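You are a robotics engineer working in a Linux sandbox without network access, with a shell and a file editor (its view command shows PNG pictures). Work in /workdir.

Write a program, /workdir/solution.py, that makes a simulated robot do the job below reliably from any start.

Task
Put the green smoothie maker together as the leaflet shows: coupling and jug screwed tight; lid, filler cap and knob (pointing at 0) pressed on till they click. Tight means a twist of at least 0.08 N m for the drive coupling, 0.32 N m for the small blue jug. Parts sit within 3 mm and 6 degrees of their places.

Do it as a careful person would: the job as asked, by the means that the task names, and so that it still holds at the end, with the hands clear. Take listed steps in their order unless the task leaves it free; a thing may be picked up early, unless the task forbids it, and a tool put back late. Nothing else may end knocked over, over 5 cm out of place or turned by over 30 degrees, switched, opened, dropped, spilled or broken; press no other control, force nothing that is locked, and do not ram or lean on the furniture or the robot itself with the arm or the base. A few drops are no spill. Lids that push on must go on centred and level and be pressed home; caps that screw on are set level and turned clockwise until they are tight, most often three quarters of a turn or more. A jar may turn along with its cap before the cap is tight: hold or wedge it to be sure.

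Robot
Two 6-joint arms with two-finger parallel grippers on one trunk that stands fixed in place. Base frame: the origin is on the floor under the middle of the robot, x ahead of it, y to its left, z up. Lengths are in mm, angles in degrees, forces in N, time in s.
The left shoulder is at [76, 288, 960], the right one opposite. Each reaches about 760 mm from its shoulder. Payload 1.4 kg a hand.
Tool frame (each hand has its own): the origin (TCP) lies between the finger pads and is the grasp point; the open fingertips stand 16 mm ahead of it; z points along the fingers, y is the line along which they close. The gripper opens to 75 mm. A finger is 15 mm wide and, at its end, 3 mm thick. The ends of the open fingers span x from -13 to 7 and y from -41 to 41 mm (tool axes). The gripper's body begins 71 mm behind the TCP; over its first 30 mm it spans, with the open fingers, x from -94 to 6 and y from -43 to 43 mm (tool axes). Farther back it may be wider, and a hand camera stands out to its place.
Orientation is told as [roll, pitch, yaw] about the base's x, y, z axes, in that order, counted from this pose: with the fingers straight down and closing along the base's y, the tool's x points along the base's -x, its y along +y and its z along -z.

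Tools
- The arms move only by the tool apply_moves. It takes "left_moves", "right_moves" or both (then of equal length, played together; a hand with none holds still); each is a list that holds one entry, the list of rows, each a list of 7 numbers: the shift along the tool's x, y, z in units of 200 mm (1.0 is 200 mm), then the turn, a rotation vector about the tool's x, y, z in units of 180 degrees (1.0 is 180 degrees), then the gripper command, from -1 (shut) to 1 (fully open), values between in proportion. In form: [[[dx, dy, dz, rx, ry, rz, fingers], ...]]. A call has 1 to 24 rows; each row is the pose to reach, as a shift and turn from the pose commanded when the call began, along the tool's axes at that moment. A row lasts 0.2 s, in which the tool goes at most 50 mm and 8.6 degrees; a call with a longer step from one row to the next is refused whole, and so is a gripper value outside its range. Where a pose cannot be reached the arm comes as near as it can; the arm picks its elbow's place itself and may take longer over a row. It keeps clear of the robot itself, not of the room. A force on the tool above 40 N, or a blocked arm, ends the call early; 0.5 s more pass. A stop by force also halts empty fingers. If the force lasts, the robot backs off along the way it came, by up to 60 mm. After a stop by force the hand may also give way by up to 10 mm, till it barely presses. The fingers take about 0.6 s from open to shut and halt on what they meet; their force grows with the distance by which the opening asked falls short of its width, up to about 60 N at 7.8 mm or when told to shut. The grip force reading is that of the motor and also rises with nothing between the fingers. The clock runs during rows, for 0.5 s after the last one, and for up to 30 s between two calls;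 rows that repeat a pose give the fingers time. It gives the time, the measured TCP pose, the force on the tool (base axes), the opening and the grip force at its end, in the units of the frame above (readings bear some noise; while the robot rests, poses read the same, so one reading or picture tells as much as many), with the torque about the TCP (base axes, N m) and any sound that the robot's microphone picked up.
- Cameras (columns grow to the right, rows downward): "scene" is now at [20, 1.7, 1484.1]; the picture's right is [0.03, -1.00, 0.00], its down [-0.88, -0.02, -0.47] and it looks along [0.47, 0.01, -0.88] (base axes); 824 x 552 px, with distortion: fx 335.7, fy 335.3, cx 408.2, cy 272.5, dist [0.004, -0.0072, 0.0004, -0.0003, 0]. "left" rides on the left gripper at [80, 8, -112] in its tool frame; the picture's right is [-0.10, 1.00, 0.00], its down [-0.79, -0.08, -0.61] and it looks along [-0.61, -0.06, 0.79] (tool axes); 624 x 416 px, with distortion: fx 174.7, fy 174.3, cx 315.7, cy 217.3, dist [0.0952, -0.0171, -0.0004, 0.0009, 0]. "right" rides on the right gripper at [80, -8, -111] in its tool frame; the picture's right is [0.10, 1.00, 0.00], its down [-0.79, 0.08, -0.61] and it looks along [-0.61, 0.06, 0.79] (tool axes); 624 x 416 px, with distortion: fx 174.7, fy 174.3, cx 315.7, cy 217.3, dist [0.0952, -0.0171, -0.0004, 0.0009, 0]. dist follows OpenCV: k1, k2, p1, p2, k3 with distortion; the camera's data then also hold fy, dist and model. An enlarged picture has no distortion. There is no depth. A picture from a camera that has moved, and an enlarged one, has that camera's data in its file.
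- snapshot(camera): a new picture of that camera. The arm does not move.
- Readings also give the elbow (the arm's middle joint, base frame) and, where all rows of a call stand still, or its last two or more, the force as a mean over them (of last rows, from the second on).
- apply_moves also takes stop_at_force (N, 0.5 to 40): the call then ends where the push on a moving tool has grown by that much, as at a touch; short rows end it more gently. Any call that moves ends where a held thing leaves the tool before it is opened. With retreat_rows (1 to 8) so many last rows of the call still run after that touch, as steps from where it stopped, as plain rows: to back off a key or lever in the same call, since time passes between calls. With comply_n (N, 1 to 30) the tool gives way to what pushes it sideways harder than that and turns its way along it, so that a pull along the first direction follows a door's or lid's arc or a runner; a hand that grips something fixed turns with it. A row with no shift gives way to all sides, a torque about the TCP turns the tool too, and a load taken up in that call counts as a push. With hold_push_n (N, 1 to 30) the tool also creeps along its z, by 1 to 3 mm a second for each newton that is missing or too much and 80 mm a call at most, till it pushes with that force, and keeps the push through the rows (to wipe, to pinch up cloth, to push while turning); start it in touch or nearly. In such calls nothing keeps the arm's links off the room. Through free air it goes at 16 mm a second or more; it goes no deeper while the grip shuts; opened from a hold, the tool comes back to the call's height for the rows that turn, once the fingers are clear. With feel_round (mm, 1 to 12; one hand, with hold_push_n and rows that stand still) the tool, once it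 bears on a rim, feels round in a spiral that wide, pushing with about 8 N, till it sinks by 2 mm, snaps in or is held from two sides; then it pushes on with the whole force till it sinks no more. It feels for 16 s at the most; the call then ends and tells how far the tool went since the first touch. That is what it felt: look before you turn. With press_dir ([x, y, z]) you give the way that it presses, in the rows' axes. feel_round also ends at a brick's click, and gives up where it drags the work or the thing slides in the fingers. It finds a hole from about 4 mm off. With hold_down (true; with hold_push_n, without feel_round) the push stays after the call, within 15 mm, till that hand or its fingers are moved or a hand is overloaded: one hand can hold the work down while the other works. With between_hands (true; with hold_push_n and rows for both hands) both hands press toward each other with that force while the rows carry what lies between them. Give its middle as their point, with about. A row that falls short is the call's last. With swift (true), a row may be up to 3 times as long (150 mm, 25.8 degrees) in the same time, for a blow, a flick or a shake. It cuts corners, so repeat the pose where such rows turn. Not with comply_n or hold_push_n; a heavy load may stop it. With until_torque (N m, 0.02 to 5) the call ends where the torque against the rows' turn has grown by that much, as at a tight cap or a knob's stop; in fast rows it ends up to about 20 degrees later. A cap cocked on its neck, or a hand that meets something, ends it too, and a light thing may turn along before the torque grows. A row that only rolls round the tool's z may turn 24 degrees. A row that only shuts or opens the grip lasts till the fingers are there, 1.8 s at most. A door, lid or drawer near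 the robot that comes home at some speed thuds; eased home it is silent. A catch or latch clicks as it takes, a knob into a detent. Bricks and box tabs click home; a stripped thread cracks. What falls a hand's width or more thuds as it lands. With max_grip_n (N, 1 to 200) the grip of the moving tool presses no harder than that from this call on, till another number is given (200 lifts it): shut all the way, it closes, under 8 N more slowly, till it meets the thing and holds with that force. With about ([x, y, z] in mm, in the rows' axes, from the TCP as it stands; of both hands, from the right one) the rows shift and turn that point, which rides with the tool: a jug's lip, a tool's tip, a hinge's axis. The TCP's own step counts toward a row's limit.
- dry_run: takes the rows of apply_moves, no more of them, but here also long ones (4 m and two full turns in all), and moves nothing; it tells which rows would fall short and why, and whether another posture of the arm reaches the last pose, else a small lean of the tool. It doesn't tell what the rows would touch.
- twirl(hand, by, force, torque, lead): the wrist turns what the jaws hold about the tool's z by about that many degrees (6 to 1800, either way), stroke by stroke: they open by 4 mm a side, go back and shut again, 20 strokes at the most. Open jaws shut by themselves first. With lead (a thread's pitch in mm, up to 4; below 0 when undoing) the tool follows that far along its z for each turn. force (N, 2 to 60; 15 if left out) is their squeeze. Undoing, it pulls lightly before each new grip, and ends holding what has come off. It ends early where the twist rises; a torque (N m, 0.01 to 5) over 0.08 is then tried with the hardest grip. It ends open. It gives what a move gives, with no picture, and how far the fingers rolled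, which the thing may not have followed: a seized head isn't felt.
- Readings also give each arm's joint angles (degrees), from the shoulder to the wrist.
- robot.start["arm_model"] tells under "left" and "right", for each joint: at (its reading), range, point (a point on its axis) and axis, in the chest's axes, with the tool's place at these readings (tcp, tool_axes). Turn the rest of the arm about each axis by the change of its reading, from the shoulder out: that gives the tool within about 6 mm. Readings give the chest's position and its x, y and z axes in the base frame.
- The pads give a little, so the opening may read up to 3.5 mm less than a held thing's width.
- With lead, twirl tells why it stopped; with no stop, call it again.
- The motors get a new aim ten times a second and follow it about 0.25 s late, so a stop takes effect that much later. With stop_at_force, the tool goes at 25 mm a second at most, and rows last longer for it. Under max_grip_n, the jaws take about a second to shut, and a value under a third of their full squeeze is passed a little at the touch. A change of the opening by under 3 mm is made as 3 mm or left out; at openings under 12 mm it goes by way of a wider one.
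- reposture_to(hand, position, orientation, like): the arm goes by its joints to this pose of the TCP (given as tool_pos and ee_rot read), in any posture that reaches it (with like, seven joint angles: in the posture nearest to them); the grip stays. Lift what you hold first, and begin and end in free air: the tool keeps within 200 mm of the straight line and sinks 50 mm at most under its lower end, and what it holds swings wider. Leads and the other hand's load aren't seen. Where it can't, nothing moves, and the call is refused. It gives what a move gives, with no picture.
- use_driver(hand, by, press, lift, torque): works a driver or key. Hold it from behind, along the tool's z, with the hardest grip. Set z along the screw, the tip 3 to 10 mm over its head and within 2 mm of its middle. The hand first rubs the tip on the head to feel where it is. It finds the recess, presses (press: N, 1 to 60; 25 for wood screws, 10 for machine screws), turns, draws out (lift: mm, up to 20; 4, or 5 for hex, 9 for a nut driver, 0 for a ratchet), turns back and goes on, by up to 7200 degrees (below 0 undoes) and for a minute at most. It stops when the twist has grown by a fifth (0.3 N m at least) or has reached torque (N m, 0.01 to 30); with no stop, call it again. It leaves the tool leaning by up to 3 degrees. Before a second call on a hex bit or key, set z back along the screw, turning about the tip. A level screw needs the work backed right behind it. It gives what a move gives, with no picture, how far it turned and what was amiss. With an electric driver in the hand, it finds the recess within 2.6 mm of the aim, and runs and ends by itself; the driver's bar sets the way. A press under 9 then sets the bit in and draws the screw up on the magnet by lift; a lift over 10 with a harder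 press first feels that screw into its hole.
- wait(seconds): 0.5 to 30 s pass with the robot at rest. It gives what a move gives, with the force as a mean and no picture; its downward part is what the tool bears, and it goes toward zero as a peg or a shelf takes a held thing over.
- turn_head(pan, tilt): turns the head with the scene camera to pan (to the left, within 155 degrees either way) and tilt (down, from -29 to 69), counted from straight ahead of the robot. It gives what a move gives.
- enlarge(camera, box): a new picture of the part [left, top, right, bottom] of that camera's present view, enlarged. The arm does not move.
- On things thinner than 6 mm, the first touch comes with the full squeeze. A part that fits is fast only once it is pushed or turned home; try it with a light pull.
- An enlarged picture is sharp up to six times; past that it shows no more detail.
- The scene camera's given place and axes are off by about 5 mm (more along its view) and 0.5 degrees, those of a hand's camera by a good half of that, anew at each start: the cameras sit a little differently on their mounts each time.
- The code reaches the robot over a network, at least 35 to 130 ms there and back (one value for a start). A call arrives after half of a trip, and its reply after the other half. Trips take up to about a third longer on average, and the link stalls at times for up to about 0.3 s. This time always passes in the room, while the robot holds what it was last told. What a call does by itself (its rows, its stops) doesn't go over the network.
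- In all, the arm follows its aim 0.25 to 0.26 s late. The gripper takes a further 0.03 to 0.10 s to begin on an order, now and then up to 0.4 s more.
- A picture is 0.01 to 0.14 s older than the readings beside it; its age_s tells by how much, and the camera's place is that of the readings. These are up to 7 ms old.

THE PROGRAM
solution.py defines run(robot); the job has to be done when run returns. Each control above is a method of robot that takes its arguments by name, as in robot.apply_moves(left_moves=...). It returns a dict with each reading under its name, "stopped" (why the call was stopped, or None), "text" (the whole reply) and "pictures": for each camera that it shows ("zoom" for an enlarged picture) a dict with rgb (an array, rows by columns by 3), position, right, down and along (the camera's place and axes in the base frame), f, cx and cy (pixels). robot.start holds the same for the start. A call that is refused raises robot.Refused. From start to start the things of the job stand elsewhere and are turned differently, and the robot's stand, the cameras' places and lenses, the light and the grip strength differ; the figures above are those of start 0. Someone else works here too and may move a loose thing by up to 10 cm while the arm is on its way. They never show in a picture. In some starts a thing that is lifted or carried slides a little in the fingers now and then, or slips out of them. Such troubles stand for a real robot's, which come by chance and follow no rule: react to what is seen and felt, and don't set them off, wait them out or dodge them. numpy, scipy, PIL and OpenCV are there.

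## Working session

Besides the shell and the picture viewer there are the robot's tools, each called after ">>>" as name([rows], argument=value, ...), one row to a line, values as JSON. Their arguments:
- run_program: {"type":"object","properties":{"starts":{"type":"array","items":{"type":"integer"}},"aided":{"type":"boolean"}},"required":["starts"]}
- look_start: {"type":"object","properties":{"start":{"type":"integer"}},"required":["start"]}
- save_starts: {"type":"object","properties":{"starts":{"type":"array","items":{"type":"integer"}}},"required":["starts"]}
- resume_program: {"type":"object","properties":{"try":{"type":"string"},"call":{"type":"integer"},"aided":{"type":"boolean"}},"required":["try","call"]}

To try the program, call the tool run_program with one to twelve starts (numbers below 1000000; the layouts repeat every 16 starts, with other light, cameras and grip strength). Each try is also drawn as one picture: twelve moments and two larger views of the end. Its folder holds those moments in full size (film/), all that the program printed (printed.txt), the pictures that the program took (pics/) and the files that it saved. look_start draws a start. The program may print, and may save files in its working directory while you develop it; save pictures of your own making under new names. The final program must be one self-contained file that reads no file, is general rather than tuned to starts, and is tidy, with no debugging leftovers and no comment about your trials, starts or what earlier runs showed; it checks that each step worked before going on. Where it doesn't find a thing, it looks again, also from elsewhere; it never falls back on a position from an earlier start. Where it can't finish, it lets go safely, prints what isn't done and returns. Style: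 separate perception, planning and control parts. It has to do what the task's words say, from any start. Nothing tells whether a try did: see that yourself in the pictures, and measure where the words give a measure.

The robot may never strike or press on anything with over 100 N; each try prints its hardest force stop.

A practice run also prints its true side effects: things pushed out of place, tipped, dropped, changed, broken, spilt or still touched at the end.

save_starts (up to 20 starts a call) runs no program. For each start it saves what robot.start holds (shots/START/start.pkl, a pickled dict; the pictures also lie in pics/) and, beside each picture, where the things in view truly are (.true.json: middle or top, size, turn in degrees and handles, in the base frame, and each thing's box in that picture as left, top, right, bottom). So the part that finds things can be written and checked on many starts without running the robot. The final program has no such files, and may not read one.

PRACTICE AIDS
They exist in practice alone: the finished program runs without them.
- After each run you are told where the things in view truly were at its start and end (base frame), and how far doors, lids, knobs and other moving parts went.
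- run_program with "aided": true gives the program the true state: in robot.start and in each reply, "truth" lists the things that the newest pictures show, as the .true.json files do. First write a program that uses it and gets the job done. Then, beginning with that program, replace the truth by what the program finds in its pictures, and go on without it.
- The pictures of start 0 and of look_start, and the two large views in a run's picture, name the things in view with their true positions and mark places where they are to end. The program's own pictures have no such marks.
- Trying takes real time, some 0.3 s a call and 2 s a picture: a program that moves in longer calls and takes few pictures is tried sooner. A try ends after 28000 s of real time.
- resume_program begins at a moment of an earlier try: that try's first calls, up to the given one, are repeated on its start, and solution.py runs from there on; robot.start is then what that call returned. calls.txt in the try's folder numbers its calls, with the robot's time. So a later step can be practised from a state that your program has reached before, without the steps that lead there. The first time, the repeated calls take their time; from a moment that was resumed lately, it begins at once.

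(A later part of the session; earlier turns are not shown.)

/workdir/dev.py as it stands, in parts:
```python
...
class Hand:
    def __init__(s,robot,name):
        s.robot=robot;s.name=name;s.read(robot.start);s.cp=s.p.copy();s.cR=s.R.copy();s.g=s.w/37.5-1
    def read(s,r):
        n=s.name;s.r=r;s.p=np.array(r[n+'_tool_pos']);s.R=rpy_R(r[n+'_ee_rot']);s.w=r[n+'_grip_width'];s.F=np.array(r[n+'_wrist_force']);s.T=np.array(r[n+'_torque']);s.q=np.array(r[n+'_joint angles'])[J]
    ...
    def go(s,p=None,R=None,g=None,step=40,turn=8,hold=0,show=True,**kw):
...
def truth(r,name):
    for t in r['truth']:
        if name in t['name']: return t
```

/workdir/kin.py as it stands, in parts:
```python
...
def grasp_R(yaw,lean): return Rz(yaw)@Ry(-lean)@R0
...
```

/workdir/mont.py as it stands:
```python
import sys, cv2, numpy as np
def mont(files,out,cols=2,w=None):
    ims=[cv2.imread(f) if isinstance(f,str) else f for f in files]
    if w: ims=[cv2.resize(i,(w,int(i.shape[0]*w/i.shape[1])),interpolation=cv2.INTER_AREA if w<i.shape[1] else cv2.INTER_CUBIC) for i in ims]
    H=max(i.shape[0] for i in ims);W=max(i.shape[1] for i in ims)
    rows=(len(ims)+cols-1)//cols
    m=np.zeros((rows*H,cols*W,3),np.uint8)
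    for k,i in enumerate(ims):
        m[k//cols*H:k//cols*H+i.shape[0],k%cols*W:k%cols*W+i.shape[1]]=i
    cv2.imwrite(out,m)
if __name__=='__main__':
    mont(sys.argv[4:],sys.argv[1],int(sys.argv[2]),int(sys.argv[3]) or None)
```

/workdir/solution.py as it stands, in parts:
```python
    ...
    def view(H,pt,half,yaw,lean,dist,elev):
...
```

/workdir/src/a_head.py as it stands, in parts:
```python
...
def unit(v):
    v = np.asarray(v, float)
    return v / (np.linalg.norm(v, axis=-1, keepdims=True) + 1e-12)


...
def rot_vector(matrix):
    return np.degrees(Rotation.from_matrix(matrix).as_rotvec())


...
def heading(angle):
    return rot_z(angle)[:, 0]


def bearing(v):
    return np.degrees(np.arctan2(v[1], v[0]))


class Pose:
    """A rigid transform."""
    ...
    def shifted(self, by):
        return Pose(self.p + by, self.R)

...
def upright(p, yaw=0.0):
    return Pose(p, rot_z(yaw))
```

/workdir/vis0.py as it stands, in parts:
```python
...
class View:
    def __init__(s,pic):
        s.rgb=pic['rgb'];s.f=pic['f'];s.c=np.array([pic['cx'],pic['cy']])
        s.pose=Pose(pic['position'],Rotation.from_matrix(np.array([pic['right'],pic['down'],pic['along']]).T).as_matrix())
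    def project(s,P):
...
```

```bash
cd /workdir; cat > src/b_models.py <<'E'

# =============================================================================
# Part models. A part's frame has its origin in the middle of its underside.
# =============================================================================


def box_edges(low, high):
    corners = [np.where([i, j, k], high, low) for i in (0, 1) for j in (0, 1) for k in (0, 1)]
    return [(a, b) for n, a in enumerate(corners) for b in corners[n + 1:] if np.count_nonzero(a != b) == 1]


def fillet(r, z, size):
    """Profile points of a rounded upper outer edge."""
    return [(r - size + size * np.cos(a), z - size + size * np.sin(a)) for a in np.radians([0, 30, 60, 90])]


class Shape:
    """A solid of revolution with boxes added or cut, and the lines that a picture shows of it.

    The profile runs counter-clockwise in the (r, z) plane; a third entry marks an edge that
    shows even where it is no outline. Outlines are used between the heights in `outline`.
    """

    CELL = 0.25

    def __init__(self, profile, boxes=(), cuts=(), lines=(), outline=(-1, 999), clear=False, spacing=2.0):
        self.profile = np.array([p[:2] for p in profile], float)
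        self.sharp = [len(p) > 2 for p in profile]
        self.boxes = [np.array(b, float) for b in boxes]
        self.cuts = [np.array(b, float) for b in cuts]
        self.lines = [np.array(line, float) for line in lines]
        self.outline, self.clear, self.spacing = outline, clear, spacing
        self.radius, self.height = self.profile.max(axis=0)
        step = np.roll(self.profile, -1, axis=0) - self.profile
        self.normals = unit(step[:, ::-1] * [1, -1])
        section = np.zeros((int(self.height / self.CELL) + 8, int(self.radius / self.CELL) + 8), np.uint8)
        mirrored = np.where(self.profile[:, :1] > 0, self.profile, self.profile - [2, 0])
        cv2.fillPoly(section, [np.round(mirrored / self.CELL + [0, 3]).astype(np.int32)], 1)
        self.section = cv2.erode(section, np.ones((5, 5), np.uint8)) > 0

    @staticmethod
    def _in_box(points, box, grow):
        return np.all((points > box[0] - grow) & (points < box[1] + grow), axis=-1)

    def contains(self, points):
        rows, cols = self.section.shape
        r = np.clip(np.hypot(points[..., 0], points[..., 1]) / self.CELL, 0, cols - 1).astype(int)
        z = np.clip(points[..., 2] / self.CELL + 3.5, 0, rows - 1).astype(int)
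        inside = self.section[z, r] & (not self.clear)
        for box in self.cuts:
            inside &= ~self._in_box(points, box, 0.4)
        for box in self.boxes:
            inside |= self._in_box(points, box, -0.5)
        return inside

    def _rims(self, eye):
        for i, (r, z) in enumerate(self.profile):
            if r < 1 or not self.outline[0] <= z <= self.outline[1]:
                continue
            a = np.linspace(0, 2 * np.pi, max(16, int(2 * np.pi * r / self.spacing)), endpoint=False)
            out = np.stack([np.cos(a), np.sin(a), 0 * a], axis=1)
            points = r * out + z * UP
            facing = [np.sum((n[0] * out + n[1] * UP) * (eye - points), axis=1) > 0
                      for n in (self.normals[i - 1], self.normals[i])]
            keep = facing[0] != facing[1]
            if self.sharp[i]:
                keep |= facing[0] | self.clear
            for box in self.cuts:
                keep &= ~self._in_box(points, box, 1.0)
            yield points[keep], np.cross(UP, out[keep])

    def _flanks(self, eye):
        for (r0, z0), (r1, z1), (nr, nz) in zip(self.profile, np.roll(self.profile, -1, axis=0), self.normals):
            if nr < 0.2 or z0 < self.outline[0] or z1 > self.outline[1]:
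                continue
            cosine = (nr * r0 - nz * (eye[2] - z0)) / (nr * np.hypot(eye[0], eye[1]) + 1e-9)
            if abs(cosine) < 1:
                for side in (-1, 1):
                    out = heading(bearing(eye) + side * np.degrees(np.arccos(cosine)))
                    yield r0 * out + z0 * UP, r1 * out + z1 * UP

    def edges(self, eye):
        """Points and tangents of the edges that may show from the eye (in the part's frame)."""
        parts = list(self._rims(eye))
        for a, b in list(self._flanks(eye)) + self.lines:
            count = int(round(np.linalg.norm(b - a) / self.spacing))
            share = (np.arange(count)[:, None] + 0.5) / max(count, 1)
            parts.append((a + share * (b - a), np.tile(unit(b - a), (count, 1))))
        return np.vstack([p for p, _ in parts]), np.vstack([t for _, t in parts])


class Fingers:
    """The gripper as a solid in the tool's frame; it hides what lies behind it."""

    def __init__(self, opening):
        self.half = opening / 2

    def contains(self, points):
        x, y, z = points[..., 0], np.abs(points[..., 1]), points[..., 2]
        back = 16 - z
        finger = (back > -2) & (back < 90) & (x < 9) & (x > -5 - 0.9 * back)
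        finger &= (y > self.half - 0.3) & (y < self.half + 5 + 0.42 * back)
        return finger | ((z < -68) & (z > -220) & (x < 9) & (x > -97) & (y < 48))

E
cat > src/c_fit.py <<'E'

# =============================================================================
# Perception: pictures and model fitting
# =============================================================================


class View:
    """A picture without distortion and the pose of the camera that took it."""

    def __init__(self, picture, pose=None):
        self.f = float(picture["f"])
        self.centre = np.array([picture["cx"], picture["cy"]], float)
        self.rgb = np.ascontiguousarray(picture["rgb"])
        if picture.get("dist") is not None:
            lens = np.array([[self.f, 0, self.centre[0]], [0, picture["fy"], self.centre[1]], [0, 0, 1]])
            ideal = np.array([[self.f, 0, self.centre[0]], [0, self.f, self.centre[1]], [0, 0, 1]])
            self.rgb = cv2.undistort(self.rgb, lens, np.array(picture["dist"], float), None, ideal)
        axes = np.array([picture["right"], picture["down"], picture["along"]]).T
        self.pose = pose or Pose(picture["position"], Rotation.from_matrix(axes).as_matrix())
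        self.size = np.array(self.rgb.shape[1::-1])
        self._tone = None
        self._grain = {}

    def project(self, points):
        q = self.pose.inv @ points
        return q[..., :2] / np.maximum(q[..., 2:], 1e-3) * self.f + self.centre

    def ray(self, pixels):
        flat = (np.asarray(pixels, float) - self.centre) / self.f
        return unit(np.concatenate([flat, np.ones(flat.shape[:-1] + (1,))], axis=-1) @ self.pose.R.T)

    def on_level(self, pixels, z):
        ray = self.ray(pixels)
        return self.pose.p + ray * (z - self.pose.p[2]) / np.minimum(ray[..., 2:], -1e-3)

    def scale(self, point):
        """Pixels per millimetre at a point."""
        return self.f / max((self.pose.inv @ point)[2], 10.0)

    def shows(self, pixels, border=2):
        return np.all((pixels > border) & (pixels < self.size - 1 - border), axis=-1)

    @property
    def tone(self):
        """Brightness and two colour differences, on a scale that evens out the exposure."""
        if self._tone is None:
            level = np.log(cv2.GaussianBlur(self.rgb.astype(np.float32), (0, 0), 0.9) + 25)
            mix = np.array([[0.3, 0.5, 0.2], [1.0, -1.0, 0.0], [0.4, 0.4, -0.8]], np.float32)
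            self._tone = level @ mix.T
        return self._tone

    def grain(self, shrink):
        """The direction of the edges as a double-angle field, in a picture so many times smaller."""
        if shrink not in self._grain:
            tone = cv2.GaussianBlur(self.tone, (0, 0), 0.5 * shrink)[::shrink, ::shrink]
            gx, gy = (cv2.Sobel(tone, cv2.CV_32F, *d) / 8 for d in ((1, 0), (0, 1)))
            power = (gx * gx + gy * gy).sum(axis=2) + 0.012 ** 2
            field = np.dstack([(gx * gx - gy * gy).sum(axis=2), (2 * gx * gy).sum(axis=2)]) / power[..., None]
            self._grain[shrink] = cv2.GaussianBlur(field, (0, 0), 0.7)
        return self._grain[shrink]


def sample(image, pixels):
    flat = np.asarray(pixels, np.float32).reshape(len(pixels), -1, 2)
    values = cv2.remap(image, flat, None, cv2.INTER_LINEAR, borderMode=cv2.BORDER_REPLICATE)
    return values.reshape(np.shape(pixels)[:-1] + image.shape[2:])


def hidden(points, eye, solids):
    """Which points are hidden from the eye by any of the (solid, pose) pairs."""
    steps = np.concatenate([np.arange(1.0, 20), np.arange(20, 130, 2.5)])
    path = points[:, None] + unit(eye - points)[:, None] * steps[:, None]
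    covered = np.zeros(len(points), bool)
    for solid, pose in solids:
        covered |= solid.contains(pose.inv @ path).any(axis=1)
    return covered


def visible_edges(view, shape, pose, others=()):
    points, tangents = shape.edges(pose.inv @ view.pose.p)
    keep = ~hidden(pose @ points, view.pose.p, [(shape, pose), *others])
    return points[keep], tangents[keep]


def edge_pixels(view, pose, points, tangents):
    pixels = view.project(pose @ points)
    along = unit(view.project(pose @ (points + 0.1 * tangents)) - pixels)
    return pixels, along[:, ::-1] * [1, -1]


def match_template(view, pixels, normals, reach, shrink):
    """The best shift (pixels, within reach) of a set of edges over the picture, and its score."""
    field = view.grain(shrink)
    span = int(np.ceil(reach / shrink))
    cells = np.round(pixels / shrink).astype(int)
    low, high = cells.min(axis=0), cells.max(axis=0)
    template = np.zeros((high[1] - low[1] + 1, high[0] - low[0] + 1, 2), np.float32)
    double = np.stack([normals[:, 0] ** 2 - normals[:, 1] ** 2, 2 * normals[:, 0] * normals[:, 1]], axis=1)
    np.add.at(template, (cells[:, 1] - low[1], cells[:, 0] - low[0]), double / len(pixels))
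    size = tuple(int(v) for v in high - low + 1 + 2 * span)
    move = np.float32([[1, 0, span - low[0]], [0, 1, span - low[1]]])
    scores = cv2.matchTemplate(cv2.warpAffine(field, move, size), template, cv2.TM_CCORR)
    _, best, _, where = cv2.minMaxLoc(scores)
    return (np.array(where) - span) * shrink, best


def search(view, shape, guesses, reach, others=(), level=False):
    """Slides each guessed pose over the picture by up to reach mm; gives (score, pose), best first.

    With level, the pose keeps its height; otherwise it keeps its distance from the camera.
    """
    found = []
    for pose in guesses:
        points, tangents = visible_edges(view, shape, pose, others)
        if len(points) < 12:
            continue
        middle = pose @ points.mean(axis=0)
        scale = view.scale(middle)
        pixels, normals = edge_pixels(view, pose, points, tangents)
        if np.ptp(pixels, axis=0).max() > 3 * view.size.max():
            continue
        shrink = int(np.clip(round(scale * max(0.7, shape.radius / 45)), 1, 6))
        shift, score = match_template(view, pixels, normals, min(reach * scale, 400), shrink)
        pixel = view.project(middle) + shift
        if level:
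            moved = view.on_level(pixel, middle[2])
        else:
            ray = view.ray(pixel)
            moved = view.pose.p + ray * (view.f / scale) / (ray @ view.pose.R[:, 2])
        found.append((score, pose.shifted(moved - middle)))
    return sorted(found, key=lambda item: -item[0])


def nearest_edges(view, pixels, normals, spread):
    """For each model edge: the offset (pixels) to the likeliest picture edge, and its weight."""
    reach = int(np.ceil(2.5 * spread)) + 2
    offsets = np.arange(-reach, reach + 1.0)
    along = normals[:, ::-1] * [-1, 1]
    grid = (pixels[:, None, None] + offsets[:, None, None] * normals[:, None, None]
            + np.array([-2.0, 0.0, 2.0])[:, None] * along[:, None, None])
    profile = sample(view.tone, grid).mean(axis=2)
    slope = np.linalg.norm(profile[:, 2:] - profile[:, :-2], axis=2) / 2
    left, middle, right = slope[:, :-2], slope[:, 1:-1], slope[:, 2:]
    position = offsets[2:-2] + np.clip(0.5 * (left - right) / np.minimum(left - 2 * middle + right, -1e-9), -0.5, 0.5)
    strength = np.where((middle >= left) & (middle > right), middle ** 2 / (middle ** 2 + 0.02 ** 2), 0)
    merit = strength * middle ** 0.3 * np.exp(-0.5 * (position / (1.5 * spread)) ** 2)
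    rows, best = np.arange(len(pixels)), merit.argmax(axis=1)
    return position[rows, best], strength[rows, best] * view.shows(pixels, 3)


class Fit:
    """A fitted pose, the share of the model's edges that the picture bears out, and its information."""

    def __init__(self, pose, quality, count, information):
        self.pose, self.quality, self.count, self.information = pose, quality, count, information


def refine(view, shape, pose, others=(), prior=None, slack=(20, 20, 20, 4, 4, 10), start=1.5):
    """Fits a pose to the picture's edges, starting within about `start` mm of them.

    The pose is drawn toward the prior with the given slack (mm and degrees, in the prior's axes).
    """
    prior = prior or pose
    axes = np.kron(np.eye(2), prior.R)
    stiffness = axes @ np.diag(1 / np.array(slack, float) ** 2) @ axes.T
    scale = view.scale(pose.p)
    floor = max(0.8, 0.2 * scale)
    information = np.zeros((6, 6))
    for turn, spread in enumerate(np.geomspace(max(start * scale, 1.5 * floor), floor, 9)):
        if turn % 3 == 0:
            points, tangents = visible_edges(view, shape, pose, others)
        if len(points) < 12:
            return Fit(pose, 0.0, 0, information)
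        pixels, normals = edge_pixels(view, pose, points, tangents)
        offset, strength = nearest_edges(view, pixels, normals, min(spread, 25))
        local = view.pose.inv @ (pose @ points)
        depth = np.maximum(local[:, 2:], 10)
        toward = np.hstack([normals, -np.sum(normals * local[:, :2] / depth, axis=1, keepdims=True)])
        toward = (view.f / depth * toward) @ view.pose.R.T
        jacobian = np.hstack([toward, np.radians(np.cross(points @ pose.R.T, toward))])
        away = np.concatenate([pose.p - prior.p, rot_vector(pose.R @ prior.R.T)])
        step = np.zeros(6)
        for _ in range(3):
            weight = strength / (1 + ((offset - jacobian @ step) / spread) ** 2) ** 2 / (3 * spread) ** 2
            information = jacobian.T @ (weight[:, None] * jacobian)
            step = np.linalg.solve(information + stiffness, jacobian.T @ (weight * offset) - stiffness @ away)
        pose = Pose(pose.p + step[:3], rot(step[3:]) @ pose.R)
    inside = view.shows(pixels, 3)
    close = np.abs(offset - jacobian @ step) < 1.6 * floor
    quality = np.sum(close * np.minimum(1, 2.5 * strength)) / max(inside.sum(), 0.6 * len(inside))
    return Fit(pose, quality, int(inside.sum()), information)

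E
cat > shapes0.py <<'E'
def knob(r=16,h=18,f=1.5,seam=9,p0=3,p1=14,pw=1.25):
    return Shape([(0,0),(r,0),*fillet(r,h,f),(0,h)],lines=[[(p0,s*pw,h+.3),(p1,s*pw,h+.3)] for s in (-1,1)],spacing=1.2)
def coupling(r=15,h=9,rh=3.5):
    return Shape([(rh,0),(r,0),(r,h,1),(rh,h,1)],spacing=1.2)
def foot(r=35,h=32,ri=30.5,fl=19,lw=6,lh=12,lr=45):
    lugs=[[(33,-lw,0),(lr,lw,lh)],[(-lr,-lw,0),(-33,lw,lh)]]
    return Shape([(0,0),(r,0),(r,h,1),(ri,h,1),(ri,fl,1),(0,fl)],boxes=lugs,lines=sum([box_edges(*b) for b in lugs],[]))
def ring(r=29.5,ri=22.5,h=4):
    return Shape([(ri,0),(r,0),(r,h,1),(ri,h,1)],spacing=1.5)
def cap(r=22,h=28,f=2,z=8,rp=17):
    return Shape([(0,0),(rp,0),(rp,z),(r,z),*fillet(r,h,f),(0,h)],spacing=1.5)
def lid(r=58,z0=10,z1=15,rp=52,rb=23,h=30,rh=18):
    return Shape([(rh,0),(rp,0),(rp,z0),(r,z0),(r,z1,1),(rb,z1),(rb,h,1),(rh,h,1)],spacing=2.5)
def jug(r=55.5,h=150,rn=30,zn=12,rs=44,zs=35,w=2):
    return Shape([(rn-w,0),(rn,0),(rn,zn),(rs,zs),(r,h,1),(r-w,h),(rs-w,zs),(rn-w,zn)],clear=True,spacing=3)
def base(ro=44,ri=36,z0=92,h=104,sw=7,sx=93,pz=36,pw=40,px=134,sr=3,sh=10,kh=10):
    lines=[]
    for s in (-1,1):
        for t in (-1,1):
            a,b=[np.array([t*sw,s*np.sqrt(r*r-sw*sw),h]) for r in (ri,ro)]
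            lines+=[(a,b),(a,a-(h-z0)*UP),(b,b-(h-z0)*UP)]
        lines+=[[(68,s*pw,pz),(px-5,s*pw,pz)]]
    lines+=[[(px,-pw+5,pz),(px,pw-5,pz)]]
    return Shape([(0,4),(62,4),(60,40),(50,z0-3),(47,z0),(ro,z0,1),(ro,h,1),(ri,h,1),(ri,z0,1),(0,z0)],cuts=[[(-sw,-50,z0),(sw,50,h+2)]],boxes=[[(40,-pw+1,5),(px-1,pw-1,pz-1)]],lines=lines,outline=(z0-.1,999)) 
E
cat > devvis.py <<'E'
for f in ('a_head','b_models','c_fit'): exec(open(f'/workdir/src/{f}.py').read())
exec(open('/workdir/shapes0.py').read())
import json,pickle,glob,time
from mont import mont
np.set_printoptions(precision=2,suppress=True,linewidth=160)
def load(path):
    d=json.load(open(path[:-4]+'.json'));d['rgb']=cv2.imread(path)[...,::-1].copy();return d
def draw(view,items,flip=False,gamma=0.7,others=(),crop=None):
    im=((view.rgb[...,::-1]/255.)**gamma*255).astype(np.uint8).copy();allp=[]
    for sh,pose in items:
        p,t=visible_edges(view,sh,pose,others)
        for u in view.project(pose@p):
            if abs(u).max()<5000: cv2.circle(im,tuple(np.round(u*16).astype(int)),14,(255,0,255),-1,cv2.LINE_AA,4);allp.append(u)
    if crop and allp:
        lo=np.maximum(np.min(allp,0)-crop,0).astype(int);hi=(np.max(allp,0)+crop).astype(int);c=im[lo[1]:hi[1],lo[0]:hi[0]]
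        if c.size: im=c
    return cv2.rotate(im,cv2.ROTATE_180) if flip else im
E
cat > t1.py <<'E'
exec(open('devvis.py').read())
f=sorted(glob.glob('runs/005_start6/pics/*zoom.png'))
B=upright([512,-16,740],-164)@Pose([-35.5,0,0])
T=dict(knob=upright([423,336,744],181),coupling=upright([433,180,744]),ring=upright([528,180,752]),foot=upright([569,348,744],132),base=B,cap=upright([383,-384,744]),lid=upright([408,-221,744]),jug=upright([517,-378,744]))
names='knob coupling ring foot foot base base base cap cap lid lid jug jug base'.split()
ims=[];res=[]
for fn,n in zip(f,names):
    v=View(load(fn));sh=globals()[n]();t=time.time()
    g=T[n];d=unit(g.p-v.pose.p)
    c=search(v,sh,[g.shifted(d*k) for k in (-15,-8,0,8,15)],25)
    fit=max((refine(v,sh,p,prior=g,start=2) for _,p in c[:3]),key=lambda f:f.quality)
    print(n,'%.2f q %.2f'%(c[0][0],fit.quality),fit.count,fit.pose.p-g.p,rot_vector(fit.pose.R@g.R.T),'%.2f'%(time.time()-t))
    ims.append(draw(v,[(sh,fit.pose)],True));res.append((fn,n,fit.pose.p,fit.pose.R))
pickle.dump(res,open('res1.pkl','wb'))
mont(ims,'pics/a.png',4,480)
E
python3 t1.py
```

```text
knob 0.70 q 0.86 131 [ 5.07 -1.16 -6.3 ] [-1.28  0.89  0.83] 0.06
coupling 0.75 q 0.92 151 [ 5.22 -1.77 -5.33] [-0.07  2.55 -0.07] 0.07
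ring 0.55 q 0.59 187 [ 3.04  1.88 -3.17] [ 0.3  -0.92  0.02] 0.12
foot 0.46 q 0.64 195 [ 2.78 -0.04 -4.62] [ 0.5   0.18 -2.43] 0.15
foot 0.74 q 0.59 354 [ 5.8  -0.27 -5.87] [-0.47  1.17  0.16] 0.18
base 0.54 q 0.67 385 [ 0.48  0.55 -4.9 ] [ 0.24  2.15 -0.47] 0.22Traceback (most recent call last):
  File "/workdir/t1.py", line 11, in <module>
    fit=max((refine(v,sh,p,prior=g,start=2) for _,p in c[:3]),key=lambda f:f.quality)
ValueError: max() iterable argument is empty
```

View /workdir/pics/a.png

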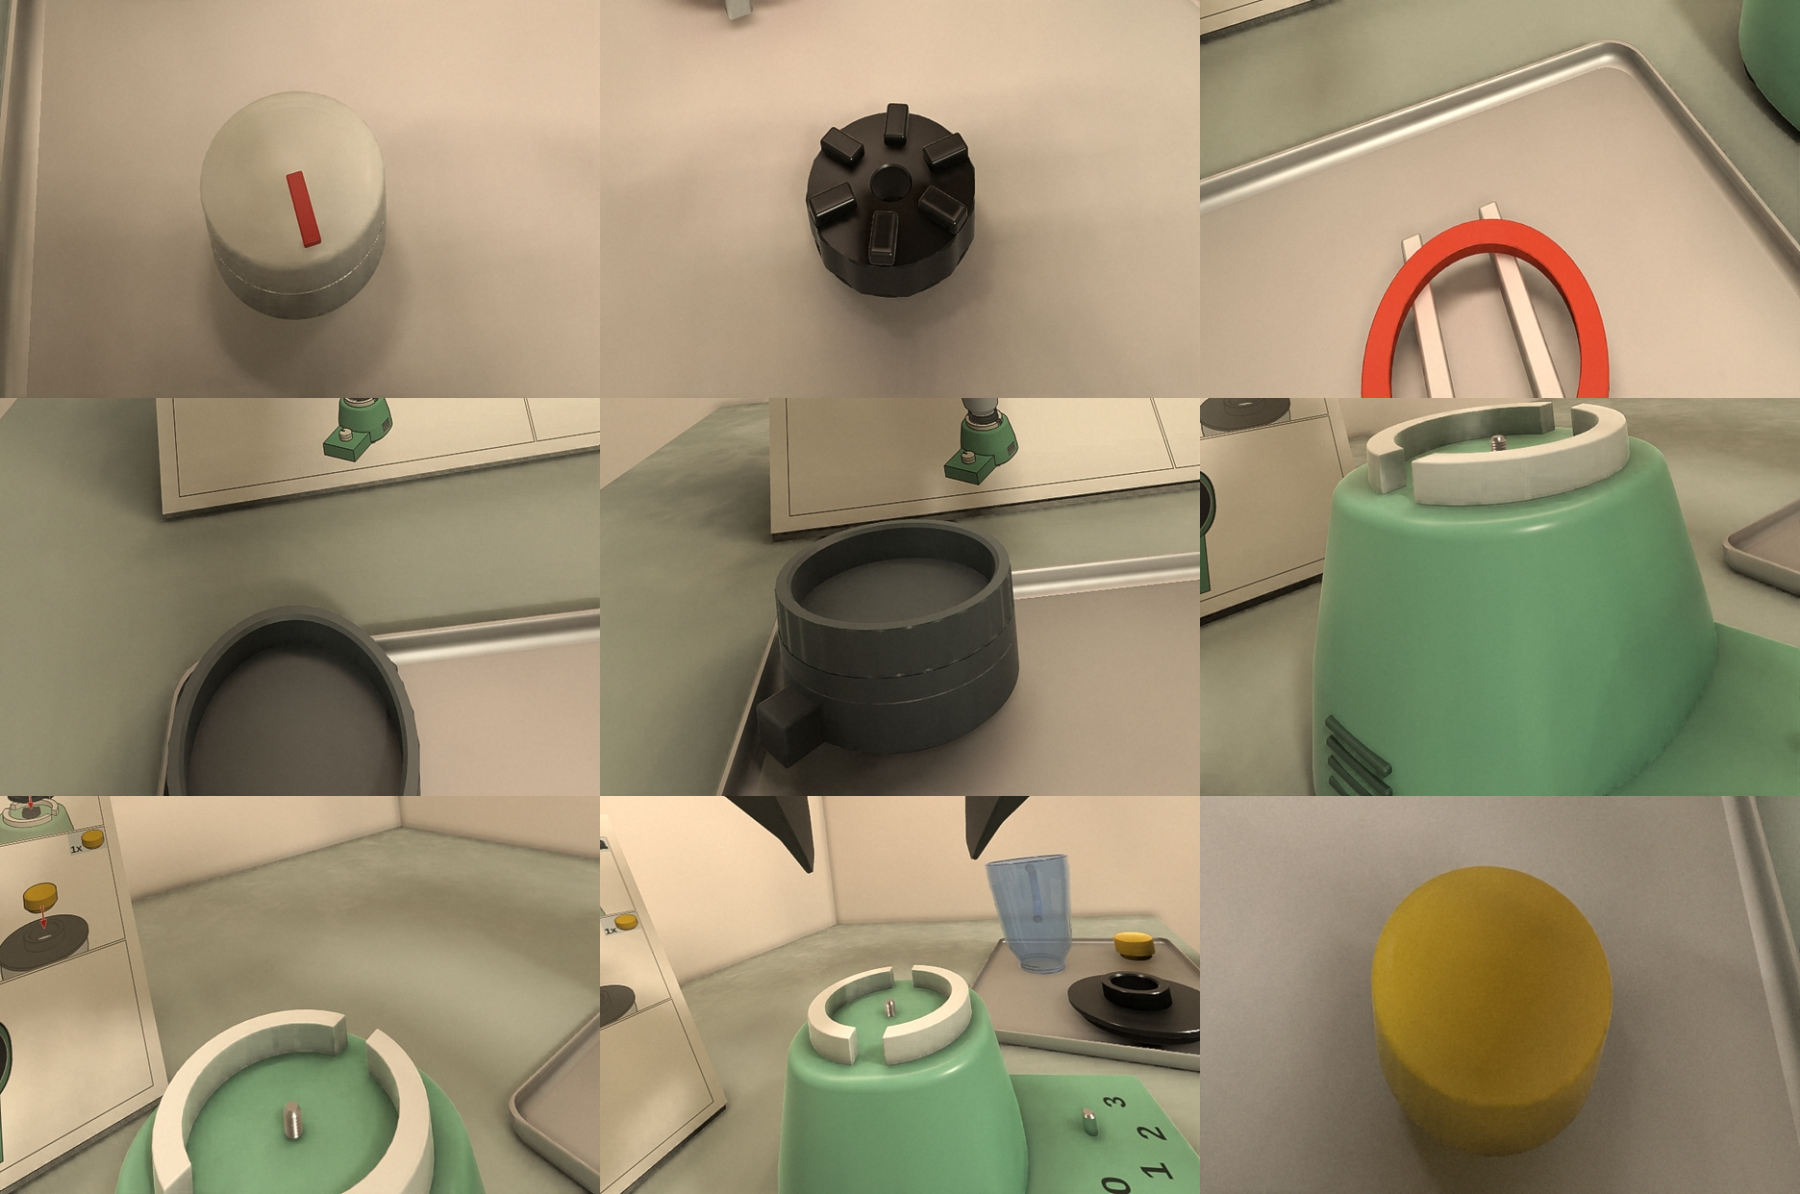

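```bash
cd /workdir; python3 - <<'E'
s=open('src/c_fit.py').read()
s=s.replace("""def visible_edges(view, shape, pose, others=()):
    points, tangents = shape.edges(pose.inv @ view.pose.p)
    keep =""","""def visible_edges(view, shape, pose, others=()):
    points, tangents = shape.edges(pose.inv @ view.pose.p)
    near = view.shows(view.project(pose @ points), -100)
    points, tangents = points[near], tangents[near]
    keep =""")
s=s.replace("""        if np.ptp(pixels, axis=0).max() > 3 * view.size.max():
            continue
""","")
open('src/c_fit.py','w').write(s)
E
rm pics/a.png; python3 t1.py
```

```text
knob 0.70 q 0.86 131 [ 5.07 -1.16 -6.3 ] [-1.28  0.89  0.83] 0.08
coupling 0.75 q 0.92 151 [ 5.22 -1.77 -5.33] [-0.07  2.55 -0.07] 0.08
ring 0.69 q 0.63 187 [ 3.04  1.87 -3.17] [ 0.29 -0.9   0.03] 0.10
foot 0.62 q 0.74 195 [ 2.78 -0.05 -4.62] [ 0.49  0.2  -2.43] 0.12
foot 0.74 q 0.59 354 [ 5.8  -0.27 -5.87] [-0.47  1.17  0.16] 0.17
base 0.63 q 0.66 385 [ 0.4   0.59 -4.88] [ 0.23  2.16 -0.44] 0.18
base 0.61 q 0.64 282 [-2.56  2.32 -1.96] [ 0.17  1.9  -1.13] 0.15
base 0.68 q 0.66 436 [ 0.74  0.34 -3.9 ] [ 0.2   1.09 -0.57] 0.18
cap 0.95 q 0.99 118 [ 0.04  1.   -0.99] [-0.44  0.45  0.02] 0.06
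cap 0.82 q 0.68 154 [0.05 1.16 2.37] [ 2.   -0.32  0.05] 0.07
lid 0.65 q 0.59 229 [-2.69  7.64  4.22] [ 4.22 -0.09 -0.1 ] 0.07
lid 0.55 q 0.60 354 [-0.78  3.03  4.02] [ 3.18  0.29 -0.01] 0.08
jug 0.52 q 0.72 368 [ 5.13 25.03  6.62] [ 3.2  -2.53  0.02] 0.10
jug 0.38 q 0.60 123 [11.57 25.74 -1.53] [-0.43 -2.4  -0.2 ] 0.08
base 0.43 q 0.81 422 [-6.95  6.12  5.63] [2.38 2.03 0.03] 0.20
```

```bash
cd /workdir; python3 - <<'E'
import pickle
for a,b in pickle.load(open('runs/005_start6/log.pkl','rb'))[7:]:
    print(a['time'],[t['centre'] for t in a['truth'] if 'blue' in t['name']],[t['centre'] for t in b['truth'] if 'blue' in t['name']],len(a['truth']),len(b['truth']))
E
cat > solution.py <<'E'
import sys; sys.path.insert(0,'/workdir')
from dev import *
def run(robot):
    L=Hand(robot,'left');Rr=Hand(robot,'right')
    L.go([230,430,1000],grasp_R(0,0),show=False);Rr.go([230,-430,1000],grasp_R(0,0),show=False)
    robot.turn_head(pan=0,tilt=57)
    r=robot.snapshot(camera='scene');P=r['pictures']['scene'];tr=r['truth']
    def px(p):
        d=np.array(p)-P['position'];return np.array([d@P['right'],d@P['down']])/(d@P['along'])*P['f']+[P['cx'],P['cy']]
    def zoom(p,half):
        u=px(p);h=half*P['f']/((np.array(p)-P['position'])@P['along'])
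        robot.enlarge(camera='scene',box=[int(u[0]-1.5*h),int(u[1]-h),int(u[0]+1.5*h),int(u[1]+h)])
    for x in (300,620):
        for y in (230,-260): zoom([x,y,750],200)
    zoom([t for t in tr if 'base' in t['name']][0]['centre'],110)
    zoom([t for t in tr if 'blue' in t['name']][0]['centre'],110)
    pickle.dump(tr,open('truth.pkl','wb'))
E
```

```text
21.3 [[498.0, -355.0, 819.0]] [[498.0, -355.0, 819.0]] 11 11
26.9 [[517.0, -378.0, 819.0]] [[517.0, -378.0, 819.0]] 10 10
28.7 [[517.0, -378.0, 819.0]] [[517.0, -378.0, 819.0]] 10 10
31.7 [[517.0, -378.0, 819.0]] [[517.0, -378.0, 819.0]] 10 10
34.4 [[517.0, -378.0, 819.0]] [[517.0, -378.0, 819.0]] 10 10
37.0 [[517.0, -378.0, 819.0]] [[517.0, -378.0, 819.0]] 10 10
39.5 [[517.0, -378.0, 819.0]] [[517.0, -378.0, 819.0]] 10 10
42.0 [[517.0, -378.0, 819.0]] [[517.0, -378.0, 819.0]] 11 11
```

>>> run_program(starts=[16,3,18,20,25,30,31,45], aided=true)

```text
start 16: the program ran to its end; ended at 5 s after 10 calls; force stops 0; side effects: none; picture: runs/006_start16/film.png
truly, at the start (base frame, mm): green motor base middle [425.0, -21.0, 792.0], turned -56.0 degrees; jug foot middle [306.0, 281.0, 760.0], turned 83.0 degrees; sealing ring middle [352.0, 182.0, 754.0], turned -45.0 degrees; speed knob middle [183.0, 162.0, 753.0], turned -115.0 degrees; drive coupling middle [285.0, 115.0, 750.0], turned -45.0 degrees; small blue jug middle [730.0, -208.0, 819.0], turned 144.0 degrees; small black lid middle [569.0, -201.0, 759.0], turned -36.0 degrees; yellow filler cap middle [685.0, -318.0, 758.0], turned -36.0 degrees; baking tray middle [282.0, 197.0, 746.0], turned -45.0 degrees; leaflet middle [632.0, 345.0, 873.0], turned -34.0 degrees
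truly, at the end (base frame, mm): green motor base middle [425.0, -21.0, 792.0], turned -56.0 degrees; jug foot middle [306.0, 281.0, 760.0], turned 83.0 degrees; sealing ring middle [352.0, 182.0, 754.0], turned -45.0 degrees; speed knob middle [183.0, 162.0, 753.0], turned -115.0 degrees; drive coupling middle [285.0, 115.0, 750.0], turned -45.0 degrees; small blue jug middle [730.0, -208.0, 819.0], turned 144.0 degrees; small black lid middle [569.0, -201.0, 759.0], turned -36.0 degrees; yellow filler cap middle [685.0, -318.0, 758.0], turned -36.0 degrees; baking tray middle [282.0, 197.0, 746.0], turned -45.0 degrees; leaflet middle [632.0, 345.0, 873.0], turned -34.0 degrees

start 3: the program ran to its end; ended at 5 s after 10 calls; force stops 0; side effects: none; picture: runs/006_start3/film.png
truly, at the start (base frame, mm): green motor base middle [411.0, -28.0, 792.0], turned 132.0 degrees; jug foot middle [279.0, 299.0, 760.0], turned 128.0 degrees; sealing ring middle [355.0, 177.0, 754.0], turned -43.0 degrees; speed knob middle [220.0, 129.0, 753.0], turned -93.0 degrees; drive coupling middle [290.0, 108.0, 750.0], turned -43.0 degrees; small blue jug middle [730.0, -171.0, 819.0], turned 140.0 degrees; small black lid middle [569.0, -155.0, 759.0], turned -40.0 degrees; yellow filler cap middle [679.0, -278.0, 758.0], turned -40.0 degrees; baking tray middle [284.0, 190.0, 746.0], turned -43.0 degrees; leaflet middle [562.0, 325.0, 873.0], turned -47.0 degrees
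truly, at the end (base frame, mm): green motor base middle [411.0, -28.0, 792.0], turned 132.0 degrees; jug foot middle [279.0, 299.0, 760.0], turned 128.0 degrees; sealing ring middle [355.0, 177.0, 754.0], turned -43.0 degrees; speed knob middle [220.0, 129.0, 753.0], turned -93.0 degrees; drive coupling middle [290.0, 108.0, 750.0], turned -43.0 degrees; small blue jug middle [730.0, -171.0, 819.0], turned 140.0 degrees; small black lid middle [569.0, -155.0, 759.0], turned -40.0 degrees; yellow filler cap middle [679.0, -278.0, 758.0], turned -40.0 degrees; baking tray middle [284.0, 190.0, 746.0], turned -43.0 degrees; leaflet middle [562.0, 325.0, 873.0], turned -47.0 degrees

start 18: the program ran to its end; ended at 5 s after 10 calls; force stops 0; side effects: none; picture: runs/006_start18/film.png
truly, at the start (base frame, mm): green motor base middle [458.0, 6.0, 792.0], turned 139.0 degrees; jug foot middle [295.0, 265.0, 760.0], turned 131.0 degrees; sealing ring middle [351.0, 162.0, 754.0], turned -42.0 degrees; speed knob middle [210.0, 117.0, 753.0], turned -124.0 degrees; drive coupling middle [287.0, 92.0, 750.0], turned -42.0 degrees; small blue jug middle [703.0, -198.0, 819.0], turned 136.0 degrees; small black lid middle [544.0, -168.0, 759.0], turned -44.0 degrees; yellow filler cap middle [643.0, -300.0, 758.0], turned -44.0 degrees; baking tray middle [280.0, 173.0, 746.0], turned -42.0 degrees; leaflet middle [554.0, 343.0, 873.0], turned -60.0 degrees
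truly, at the end (base frame, mm): green motor base middle [458.0, 6.0, 792.0], turned 139.0 degrees; jug foot middle [295.0, 265.0, 760.0], turned 131.0 degrees; sealing ring middle [351.0, 162.0, 754.0], turned -42.0 degrees; speed knob middle [210.0, 117.0, 753.0], turned -124.0 degrees; drive coupling middle [287.0, 92.0, 750.0], turned -42.0 degrees; small blue jug middle [703.0, -198.0, 819.0], turned 136.0 degrees; small black lid middle [544.0, -168.0, 759.0], turned -44.0 degrees; yellow filler cap middle [643.0, -300.0, 758.0], turned -44.0 degrees; baking tray middle [280.0, 173.0, 746.0], turned -42.0 degrees; leaflet middle [554.0, 343.0, 873.0], turned -60.0 degrees

start 20: the program ran to its end; ended at 5 s after 10 calls; force stops 0; side effects: none; picture: runs/006_start20/film.png
truly, at the start (base frame, mm): green motor base middle [499.0, -116.0, 792.0], turned -96.0 degrees; jug foot middle [518.0, 157.0, 760.0], turned 171.0 degrees; sealing ring middle [546.0, 71.0, 754.0], turned -88.0 degrees; speed knob middle [444.0, 247.0, 753.0], turned -107.0 degrees; drive coupling middle [451.0, 67.0, 750.0], turned -88.0 degrees; small blue jug middle [601.0, -466.0, 819.0], turned 95.0 degrees; small black lid middle [499.0, -340.0, 759.0], turned -85.0 degrees; yellow filler cap middle [489.0, -505.0, 758.0], turned -85.0 degrees; baking tray middle [551.0, -414.0, 746.0], turned -85.0 degrees; baking tray middle [504.0, 129.0, 746.0], turned -88.0 degrees
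truly, at the end (base frame, mm): green motor base middle [499.0, -116.0, 792.0], turned -96.0 degrees; jug foot middle [518.0, 157.0, 760.0], turned 171.0 degrees; sealing ring middle [546.0, 71.0, 754.0], turned -88.0 degrees; speed knob middle [444.0, 247.0, 753.0], turned -107.0 degrees; drive coupling middle [451.0, 67.0, 750.0], turned -88.0 degrees; small blue jug middle [601.0, -466.0, 819.0], turned 95.0 degrees; small black lid middle [499.0, -340.0, 759.0], turned -85.0 degrees; yellow filler cap middle [489.0, -505.0, 758.0], turned -85.0 degrees; baking tray middle [551.0, -414.0, 746.0], turned -85.0 degrees

start 25: the program ran to its end; ended at 4 s after 10 calls; force stops 0; side effects: none; picture: runs/006_start25/film.png
truly, at the start (base frame, mm): green motor base middle [582.0, -69.0, 792.0], turned 95.0 degrees; jug foot middle [598.0, 254.0, 760.0], turned -40.0 degrees; sealing ring middle [552.0, 120.0, 754.0], turned -96.0 degrees; speed knob middle [455.0, 320.0, 753.0], turned -125.0 degrees; drive coupling middle [457.0, 130.0, 750.0], turned -96.0 degrees; small blue jug middle [617.0, -389.0, 819.0], turned 104.0 degrees; small black lid middle [497.0, -280.0, 759.0], turned -76.0 degrees; yellow filler cap middle [512.0, -444.0, 758.0], turned -76.0 degrees; baking tray middle [559.0, -345.0, 746.0], turned -76.0 degrees; baking tray middle [518.0, 184.0, 746.0], turned -96.0 degrees
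truly, at the end (base frame, mm): green motor base middle [582.0, -69.0, 792.0], turned 95.0 degrees; jug foot middle [598.0, 254.0, 760.0], turned -40.0 degrees; sealing ring middle [552.0, 120.0, 754.0], turned -96.0 degrees; speed knob middle [455.0, 320.0, 753.0], turned -125.0 degrees; drive coupling middle [457.0, 130.0, 750.0], turned -96.0 degrees; small blue jug middle [617.0, -389.0, 819.0], turned 104.0 degrees; small black lid middle [497.0, -280.0, 759.0], turned -76.0 degrees; yellow filler cap middle [512.0, -444.0, 758.0], turned -76.0 degrees; baking tray middle [559.0, -345.0, 746.0], turned -76.0 degrees

start 30: the program crashed; ended at 0 s after 1 calls; force stops 0; side effects: none; picture: runs/006_start30/film.png
truly, at the start (base frame, mm): green motor base middle [514.0, 22.0, 792.0], turned -86.0 degrees; jug foot middle [422.0, 321.0, 760.0], turned 85.0 degrees; sealing ring middle [513.0, 228.0, 754.0], turned -86.0 degrees; speed knob middle [637.0, 252.0, 749.0], turned 167.0 degrees; drive coupling middle [418.0, 222.0, 750.0], turned -86.0 degrees; small blue jug middle [553.0, -298.0, 819.0], turned 105.0 degrees; small black lid middle [431.0, -191.0, 759.0], turned -75.0 degrees; yellow filler cap middle [449.0, -355.0, 758.0], turned -75.0 degrees; baking tray middle [495.0, -255.0, 746.0], turned -75.0 degrees; baking tray middle [469.0, 286.0, 746.0], turned -86.0 degrees
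truly, at the end (base frame, mm): green motor base middle [514.0, 22.0, 792.0], turned -86.0 degrees; jug foot middle [422.0, 321.0, 760.0], turned 85.0 degrees; sealing ring middle [513.0, 228.0, 754.0], turned -86.0 degrees; speed knob middle [637.0, 252.0, 749.0], turned 167.0 degrees; drive coupling middle [418.0, 222.0, 750.0], turned -86.0 degrees; small blue jug middle [553.0, -298.0, 819.0], turned 105.0 degrees; small black lid middle [431.0, -191.0, 759.0], turned -75.0 degrees; yellow filler cap middle [449.0, -355.0, 758.0], turned -75.0 degrees; baking tray middle [495.0, -255.0, 746.0], turned -75.0 degrees; baking tray middle [469.0, 286.0, 746.0], turned -86.0 degrees
Traceback (most recent call last):
  File "solution.py", line 5, in run
    L.go([230,430,1000],grasp_R(0,0),show=False);Rr.go([230,-430,1000],grasp_R(0,0),show=False)
    ~~~~^^^^^^^^^^^^^^^^^^^^^^^^^^^^^^^^^^^^^^^^
  File "/workdir/dev.py", line 22, in go
    r=s.robot.apply_moves(**{s.name+'_moves':[[s.row(a,b,s.g) for a,b in c]]},**kw)
Refused: 1.0026666666666664 is not a number from -1 to 1

start 31: the program ran to its end; ended at 6 s after 10 calls; force stops 0; side effects: none; picture: runs/006_start31/film.png
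truly, at the start (base frame, mm): green motor base middle [418.0, -31.0, 792.0], turned -59.0 degrees; jug foot middle [290.0, 300.0, 760.0], turned 148.0 degrees; sealing ring middle [352.0, 182.0, 754.0], turned -45.0 degrees; speed knob middle [231.0, 175.0, 753.0], turned -96.0 degrees; drive coupling middle [285.0, 115.0, 750.0], turned -45.0 degrees; small blue jug middle [765.0, -201.0, 819.0], turned 116.0 degrees; small black lid middle [625.0, -121.0, 759.0], turned -64.0 degrees; yellow filler cap middle [675.0, -278.0, 758.0], turned -64.0 degrees; baking tray middle [281.0, 197.0, 746.0], turned -45.0 degrees; leaflet middle [525.0, 404.0, 873.0], turned -45.0 degrees
truly, at the end (base frame, mm): green motor base middle [418.0, -31.0, 792.0], turned -59.0 degrees; jug foot middle [290.0, 300.0, 760.0], turned 148.0 degrees; sealing ring middle [352.0, 182.0, 754.0], turned -45.0 degrees; speed knob middle [231.0, 175.0, 753.0], turned -96.0 degrees; drive coupling middle [285.0, 115.0, 750.0], turned -45.0 degrees; small blue jug middle [765.0, -201.0, 819.0], turned 116.0 degrees; small black lid middle [625.0, -121.0, 759.0], turned -64.0 degrees; yellow filler cap middle [675.0, -278.0, 758.0], turned -64.0 degrees; leaflet middle [525.0, 404.0, 873.0], turned -45.0 degrees; baking tray middle [281.0, 197.0, 746.0], turned -45.0 degrees

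start 45: the program ran to its end; ended at 4 s after 10 calls; force stops 0; side effects: none; picture: runs/006_start45/film.png
truly, at the start (base frame, mm): green motor base middle [584.0, 47.0, 792.0], turned -86.0 degrees; jug foot middle [568.0, 349.0, 760.0], turned -73.0 degrees; sealing ring middle [562.0, 229.0, 754.0], turned -93.0 degrees; speed knob middle [432.0, 347.0, 753.0], turned 133.0 degrees; drive coupling middle [467.0, 234.0, 750.0], turned -93.0 degrees; small blue jug middle [609.0, -277.0, 819.0], turned 86.0 degrees; small black lid middle [528.0, -137.0, 759.0], turned -94.0 degrees; yellow filler cap middle [493.0, -298.0, 758.0], turned -94.0 degrees; baking tray middle [568.0, -217.0, 746.0], turned -94.0 degrees; baking tray middle [525.0, 291.0, 746.0], turned -93.0 degrees
truly, at the end (base frame, mm): green motor base middle [584.0, 47.0, 792.0], turned -86.0 degrees; jug foot middle [568.0, 349.0, 760.0], turned -73.0 degrees; sealing ring middle [562.0, 229.0, 754.0], turned -93.0 degrees; speed knob middle [432.0, 347.0, 753.0], turned 133.0 degrees; drive coupling middle [467.0, 234.0, 750.0], turned -93.0 degrees; small blue jug middle [609.0, -277.0, 819.0], turned 86.0 degrees; small black lid middle [528.0, -137.0, 759.0], turned -94.0 degrees; yellow filler cap middle [493.0, -298.0, 758.0], turned -94.0 degrees; baking tray middle [525.0, 291.0, 746.0], turned -93.0 degrees
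```

```bash
cd /workdir; sed -i 's/s.g=s.w\/37.5-1/s.g=min(1,s.w\/37.5-1)/' dev.py; cat >> devvis.py <<'E'
KEY=dict(knob='knob',coupling='coupling',ring='ring',foot='foot',base='base',cap='cap',lid='lid',jug='blue')
def true_pose(tr,n):
    t=[t for t in tr if KEY[n] in t['name']]
    if not t: return None
    t=t[0];p=np.array(t['centre']);p[2]=t['foot_top_z'][0]
    if n=='base': return upright(p,t['yaw']-90)@Pose([-35.5,0,0])
    if n=='jug': return upright(p,t['yaw']+180)@Pose([-21.5,0,0])
    if n=='knob': return upright(p,t['yaw']+180)
    return upright(p,t['yaw'])
def score(v,sh,pose,others=()):
    p,t=visible_edges(v,sh,pose,others);px,nn=edge_pixels(v,pose,p,t);s=max(.8,.25*v.scale(pose.p))
    o,w=nearest_edges(v,px,nn,s);ins=v.shows(px,3)
    return np.sum(w*np.exp(-.5*(o/s)**2))/max(ins.sum(),1)
def tune(fn,free,data,rounds=(1,.5,.25),**fixed):
    import inspect
    par={k:v.default for k,v in inspect.signature(fn).parameters.items()};par.update(fixed)
    def ev(par,keep=False):
        sh=fn(**par);tot=0
        for d in data:
            f=refine(d['v'],sh,d['pose'],prior=d['prior'],slack=d['slack'],start=.8);tot+=score(d['v'],sh,f.pose)*d.get('w',1)
            if keep: d['pose']=f.pose
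        return tot/sum(d.get('w',1) for d in data)
    best=ev(par,True)
    for st in rounds:
        for k in free:
            for sg in (1,-1):
                ok=False
                for mult in (1,2):
                    while True:
                        q=dict(par);q[k]+=sg*st*mult;e=ev(q)
                        if e>best+.001: best=e;par=q;ok=True
                        else: break
                    if st<1: break
                if ok: break
        ev(par,True)
    print(fn.__name__,'%.3f'%best,par,flush=True);return par
E
cat > t2.py <<'E'
exec(open('devvis.py').read())
import sys
res=pickle.load(open('res1.pkl','rb'))
free=dict(knob='f p0 p1 pw'.split(),coupling='h rh'.split(),ring=['ri'],foot='ri fl lw lh'.split(),base='ro ri z0 sw pz pw px'.split(),cap='f z rp'.split(),lid='z0 z1 rp rb rh'.split(),jug='rn zn rs zs'.split())
ims=[]
for n in sys.argv[1:]:
    data=[dict(v=View(load(fn)),pose=Pose(p,R),prior=Pose(p,R),slack=(10,10,10,3,3,5),w=2) for fn,m,p,R in res if m==n]
    sh=globals()[n]();k=len(data)
    for run in ('006_start16','006_start20','006_start18'):
        tr=pickle.load(open(f'runs/{run}/truth.pkl','rb'));g=true_pose(tr,n)
        vs=[View(load(f)) for f in sorted(glob.glob(f'runs/{run}/pics/*zoom.png'))]
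        vs=[v for v in vs if v.shows(v.project(g.p),60)]
        if not vs: continue
        v=max(vs,key=lambda v:v.f);p=search(v,sh,[g],25,level=True)[0][1]
        data.append(dict(v=v,pose=p,prior=p,slack=(10,10,3,.4,.4,2),w=1 if n in('base','jug') else .4))
    par=tune(globals()[n],free[n],data);sh=globals()[n](**par)
    ims+=[draw(d['v'],[(sh,d['pose'])],i<k,crop=25) for i,d in enumerate(data[:k+(n in('base','jug'))])]
pickle.dump(ims,open(f'ims_{sys.argv[1]}.pkl','wb'))
E
time (python3 t2.py knob coupling ring foot cap lid & python3 t2.py base jug; wait); python3 -c "
import pickle,cv2;from mont import mont
ims=pickle.load(open('ims_knob.pkl','rb'))+pickle.load(open('ims_base.pkl','rb'))
ims=[cv2.resize(i,None,fx=min(450/i.shape[1],330/i.shape[0]),fy=min(450/i.shape[1],330/i.shape[0]),interpolation=cv2.INTER_AREA) for i in ims]
mont(ims[:16],'pics/a.png',4)"
```

```text
knob 0.696 {'r': 16, 'h': 18, 'f': 3.5, 'seam': 9, 'p0': 3, 'p1': 15, 'pw': 1.25}
coupling 0.766 {'r': 15, 'h': 9, 'rh': 3.5}
ring 0.815 {'r': 29.5, 'ri': 23.0, 'h': 4}
foot 0.622 {'r': 35, 'h': 32, 'ri': 32.0, 'fl': 19.25, 'lw': 5, 'lh': 10, 'lr': 45}
cap 0.842 {'r': 22, 'h': 28, 'f': 4.5, 'z': 7.5, 'rp': 16.5}
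base 0.776 {'ro': 45, 'ri': 36, 'z0': 92.75, 'h': 104, 'sw': 7.75, 'sx': 93, 'pz': 34.5, 'pw': 41.5, 'px': 133.5, 'sr': 3, 'sh': 10, 'kh': 10}
lid 0.676 {'r': 58, 'z0': 9.75, 'z1': 14.75, 'rp': 48.0, 'rb': 26.0, 'h': 30, 'rh': 18.5}
jug 0.499 {'r': 55.5, 'h': 150, 'rn': 31.5, 'zn': 8, 'rs': 43, 'zs': 37, 'w': 2}
real	0m23.809s
user	0m44.059s
sys	0m0.309s
```

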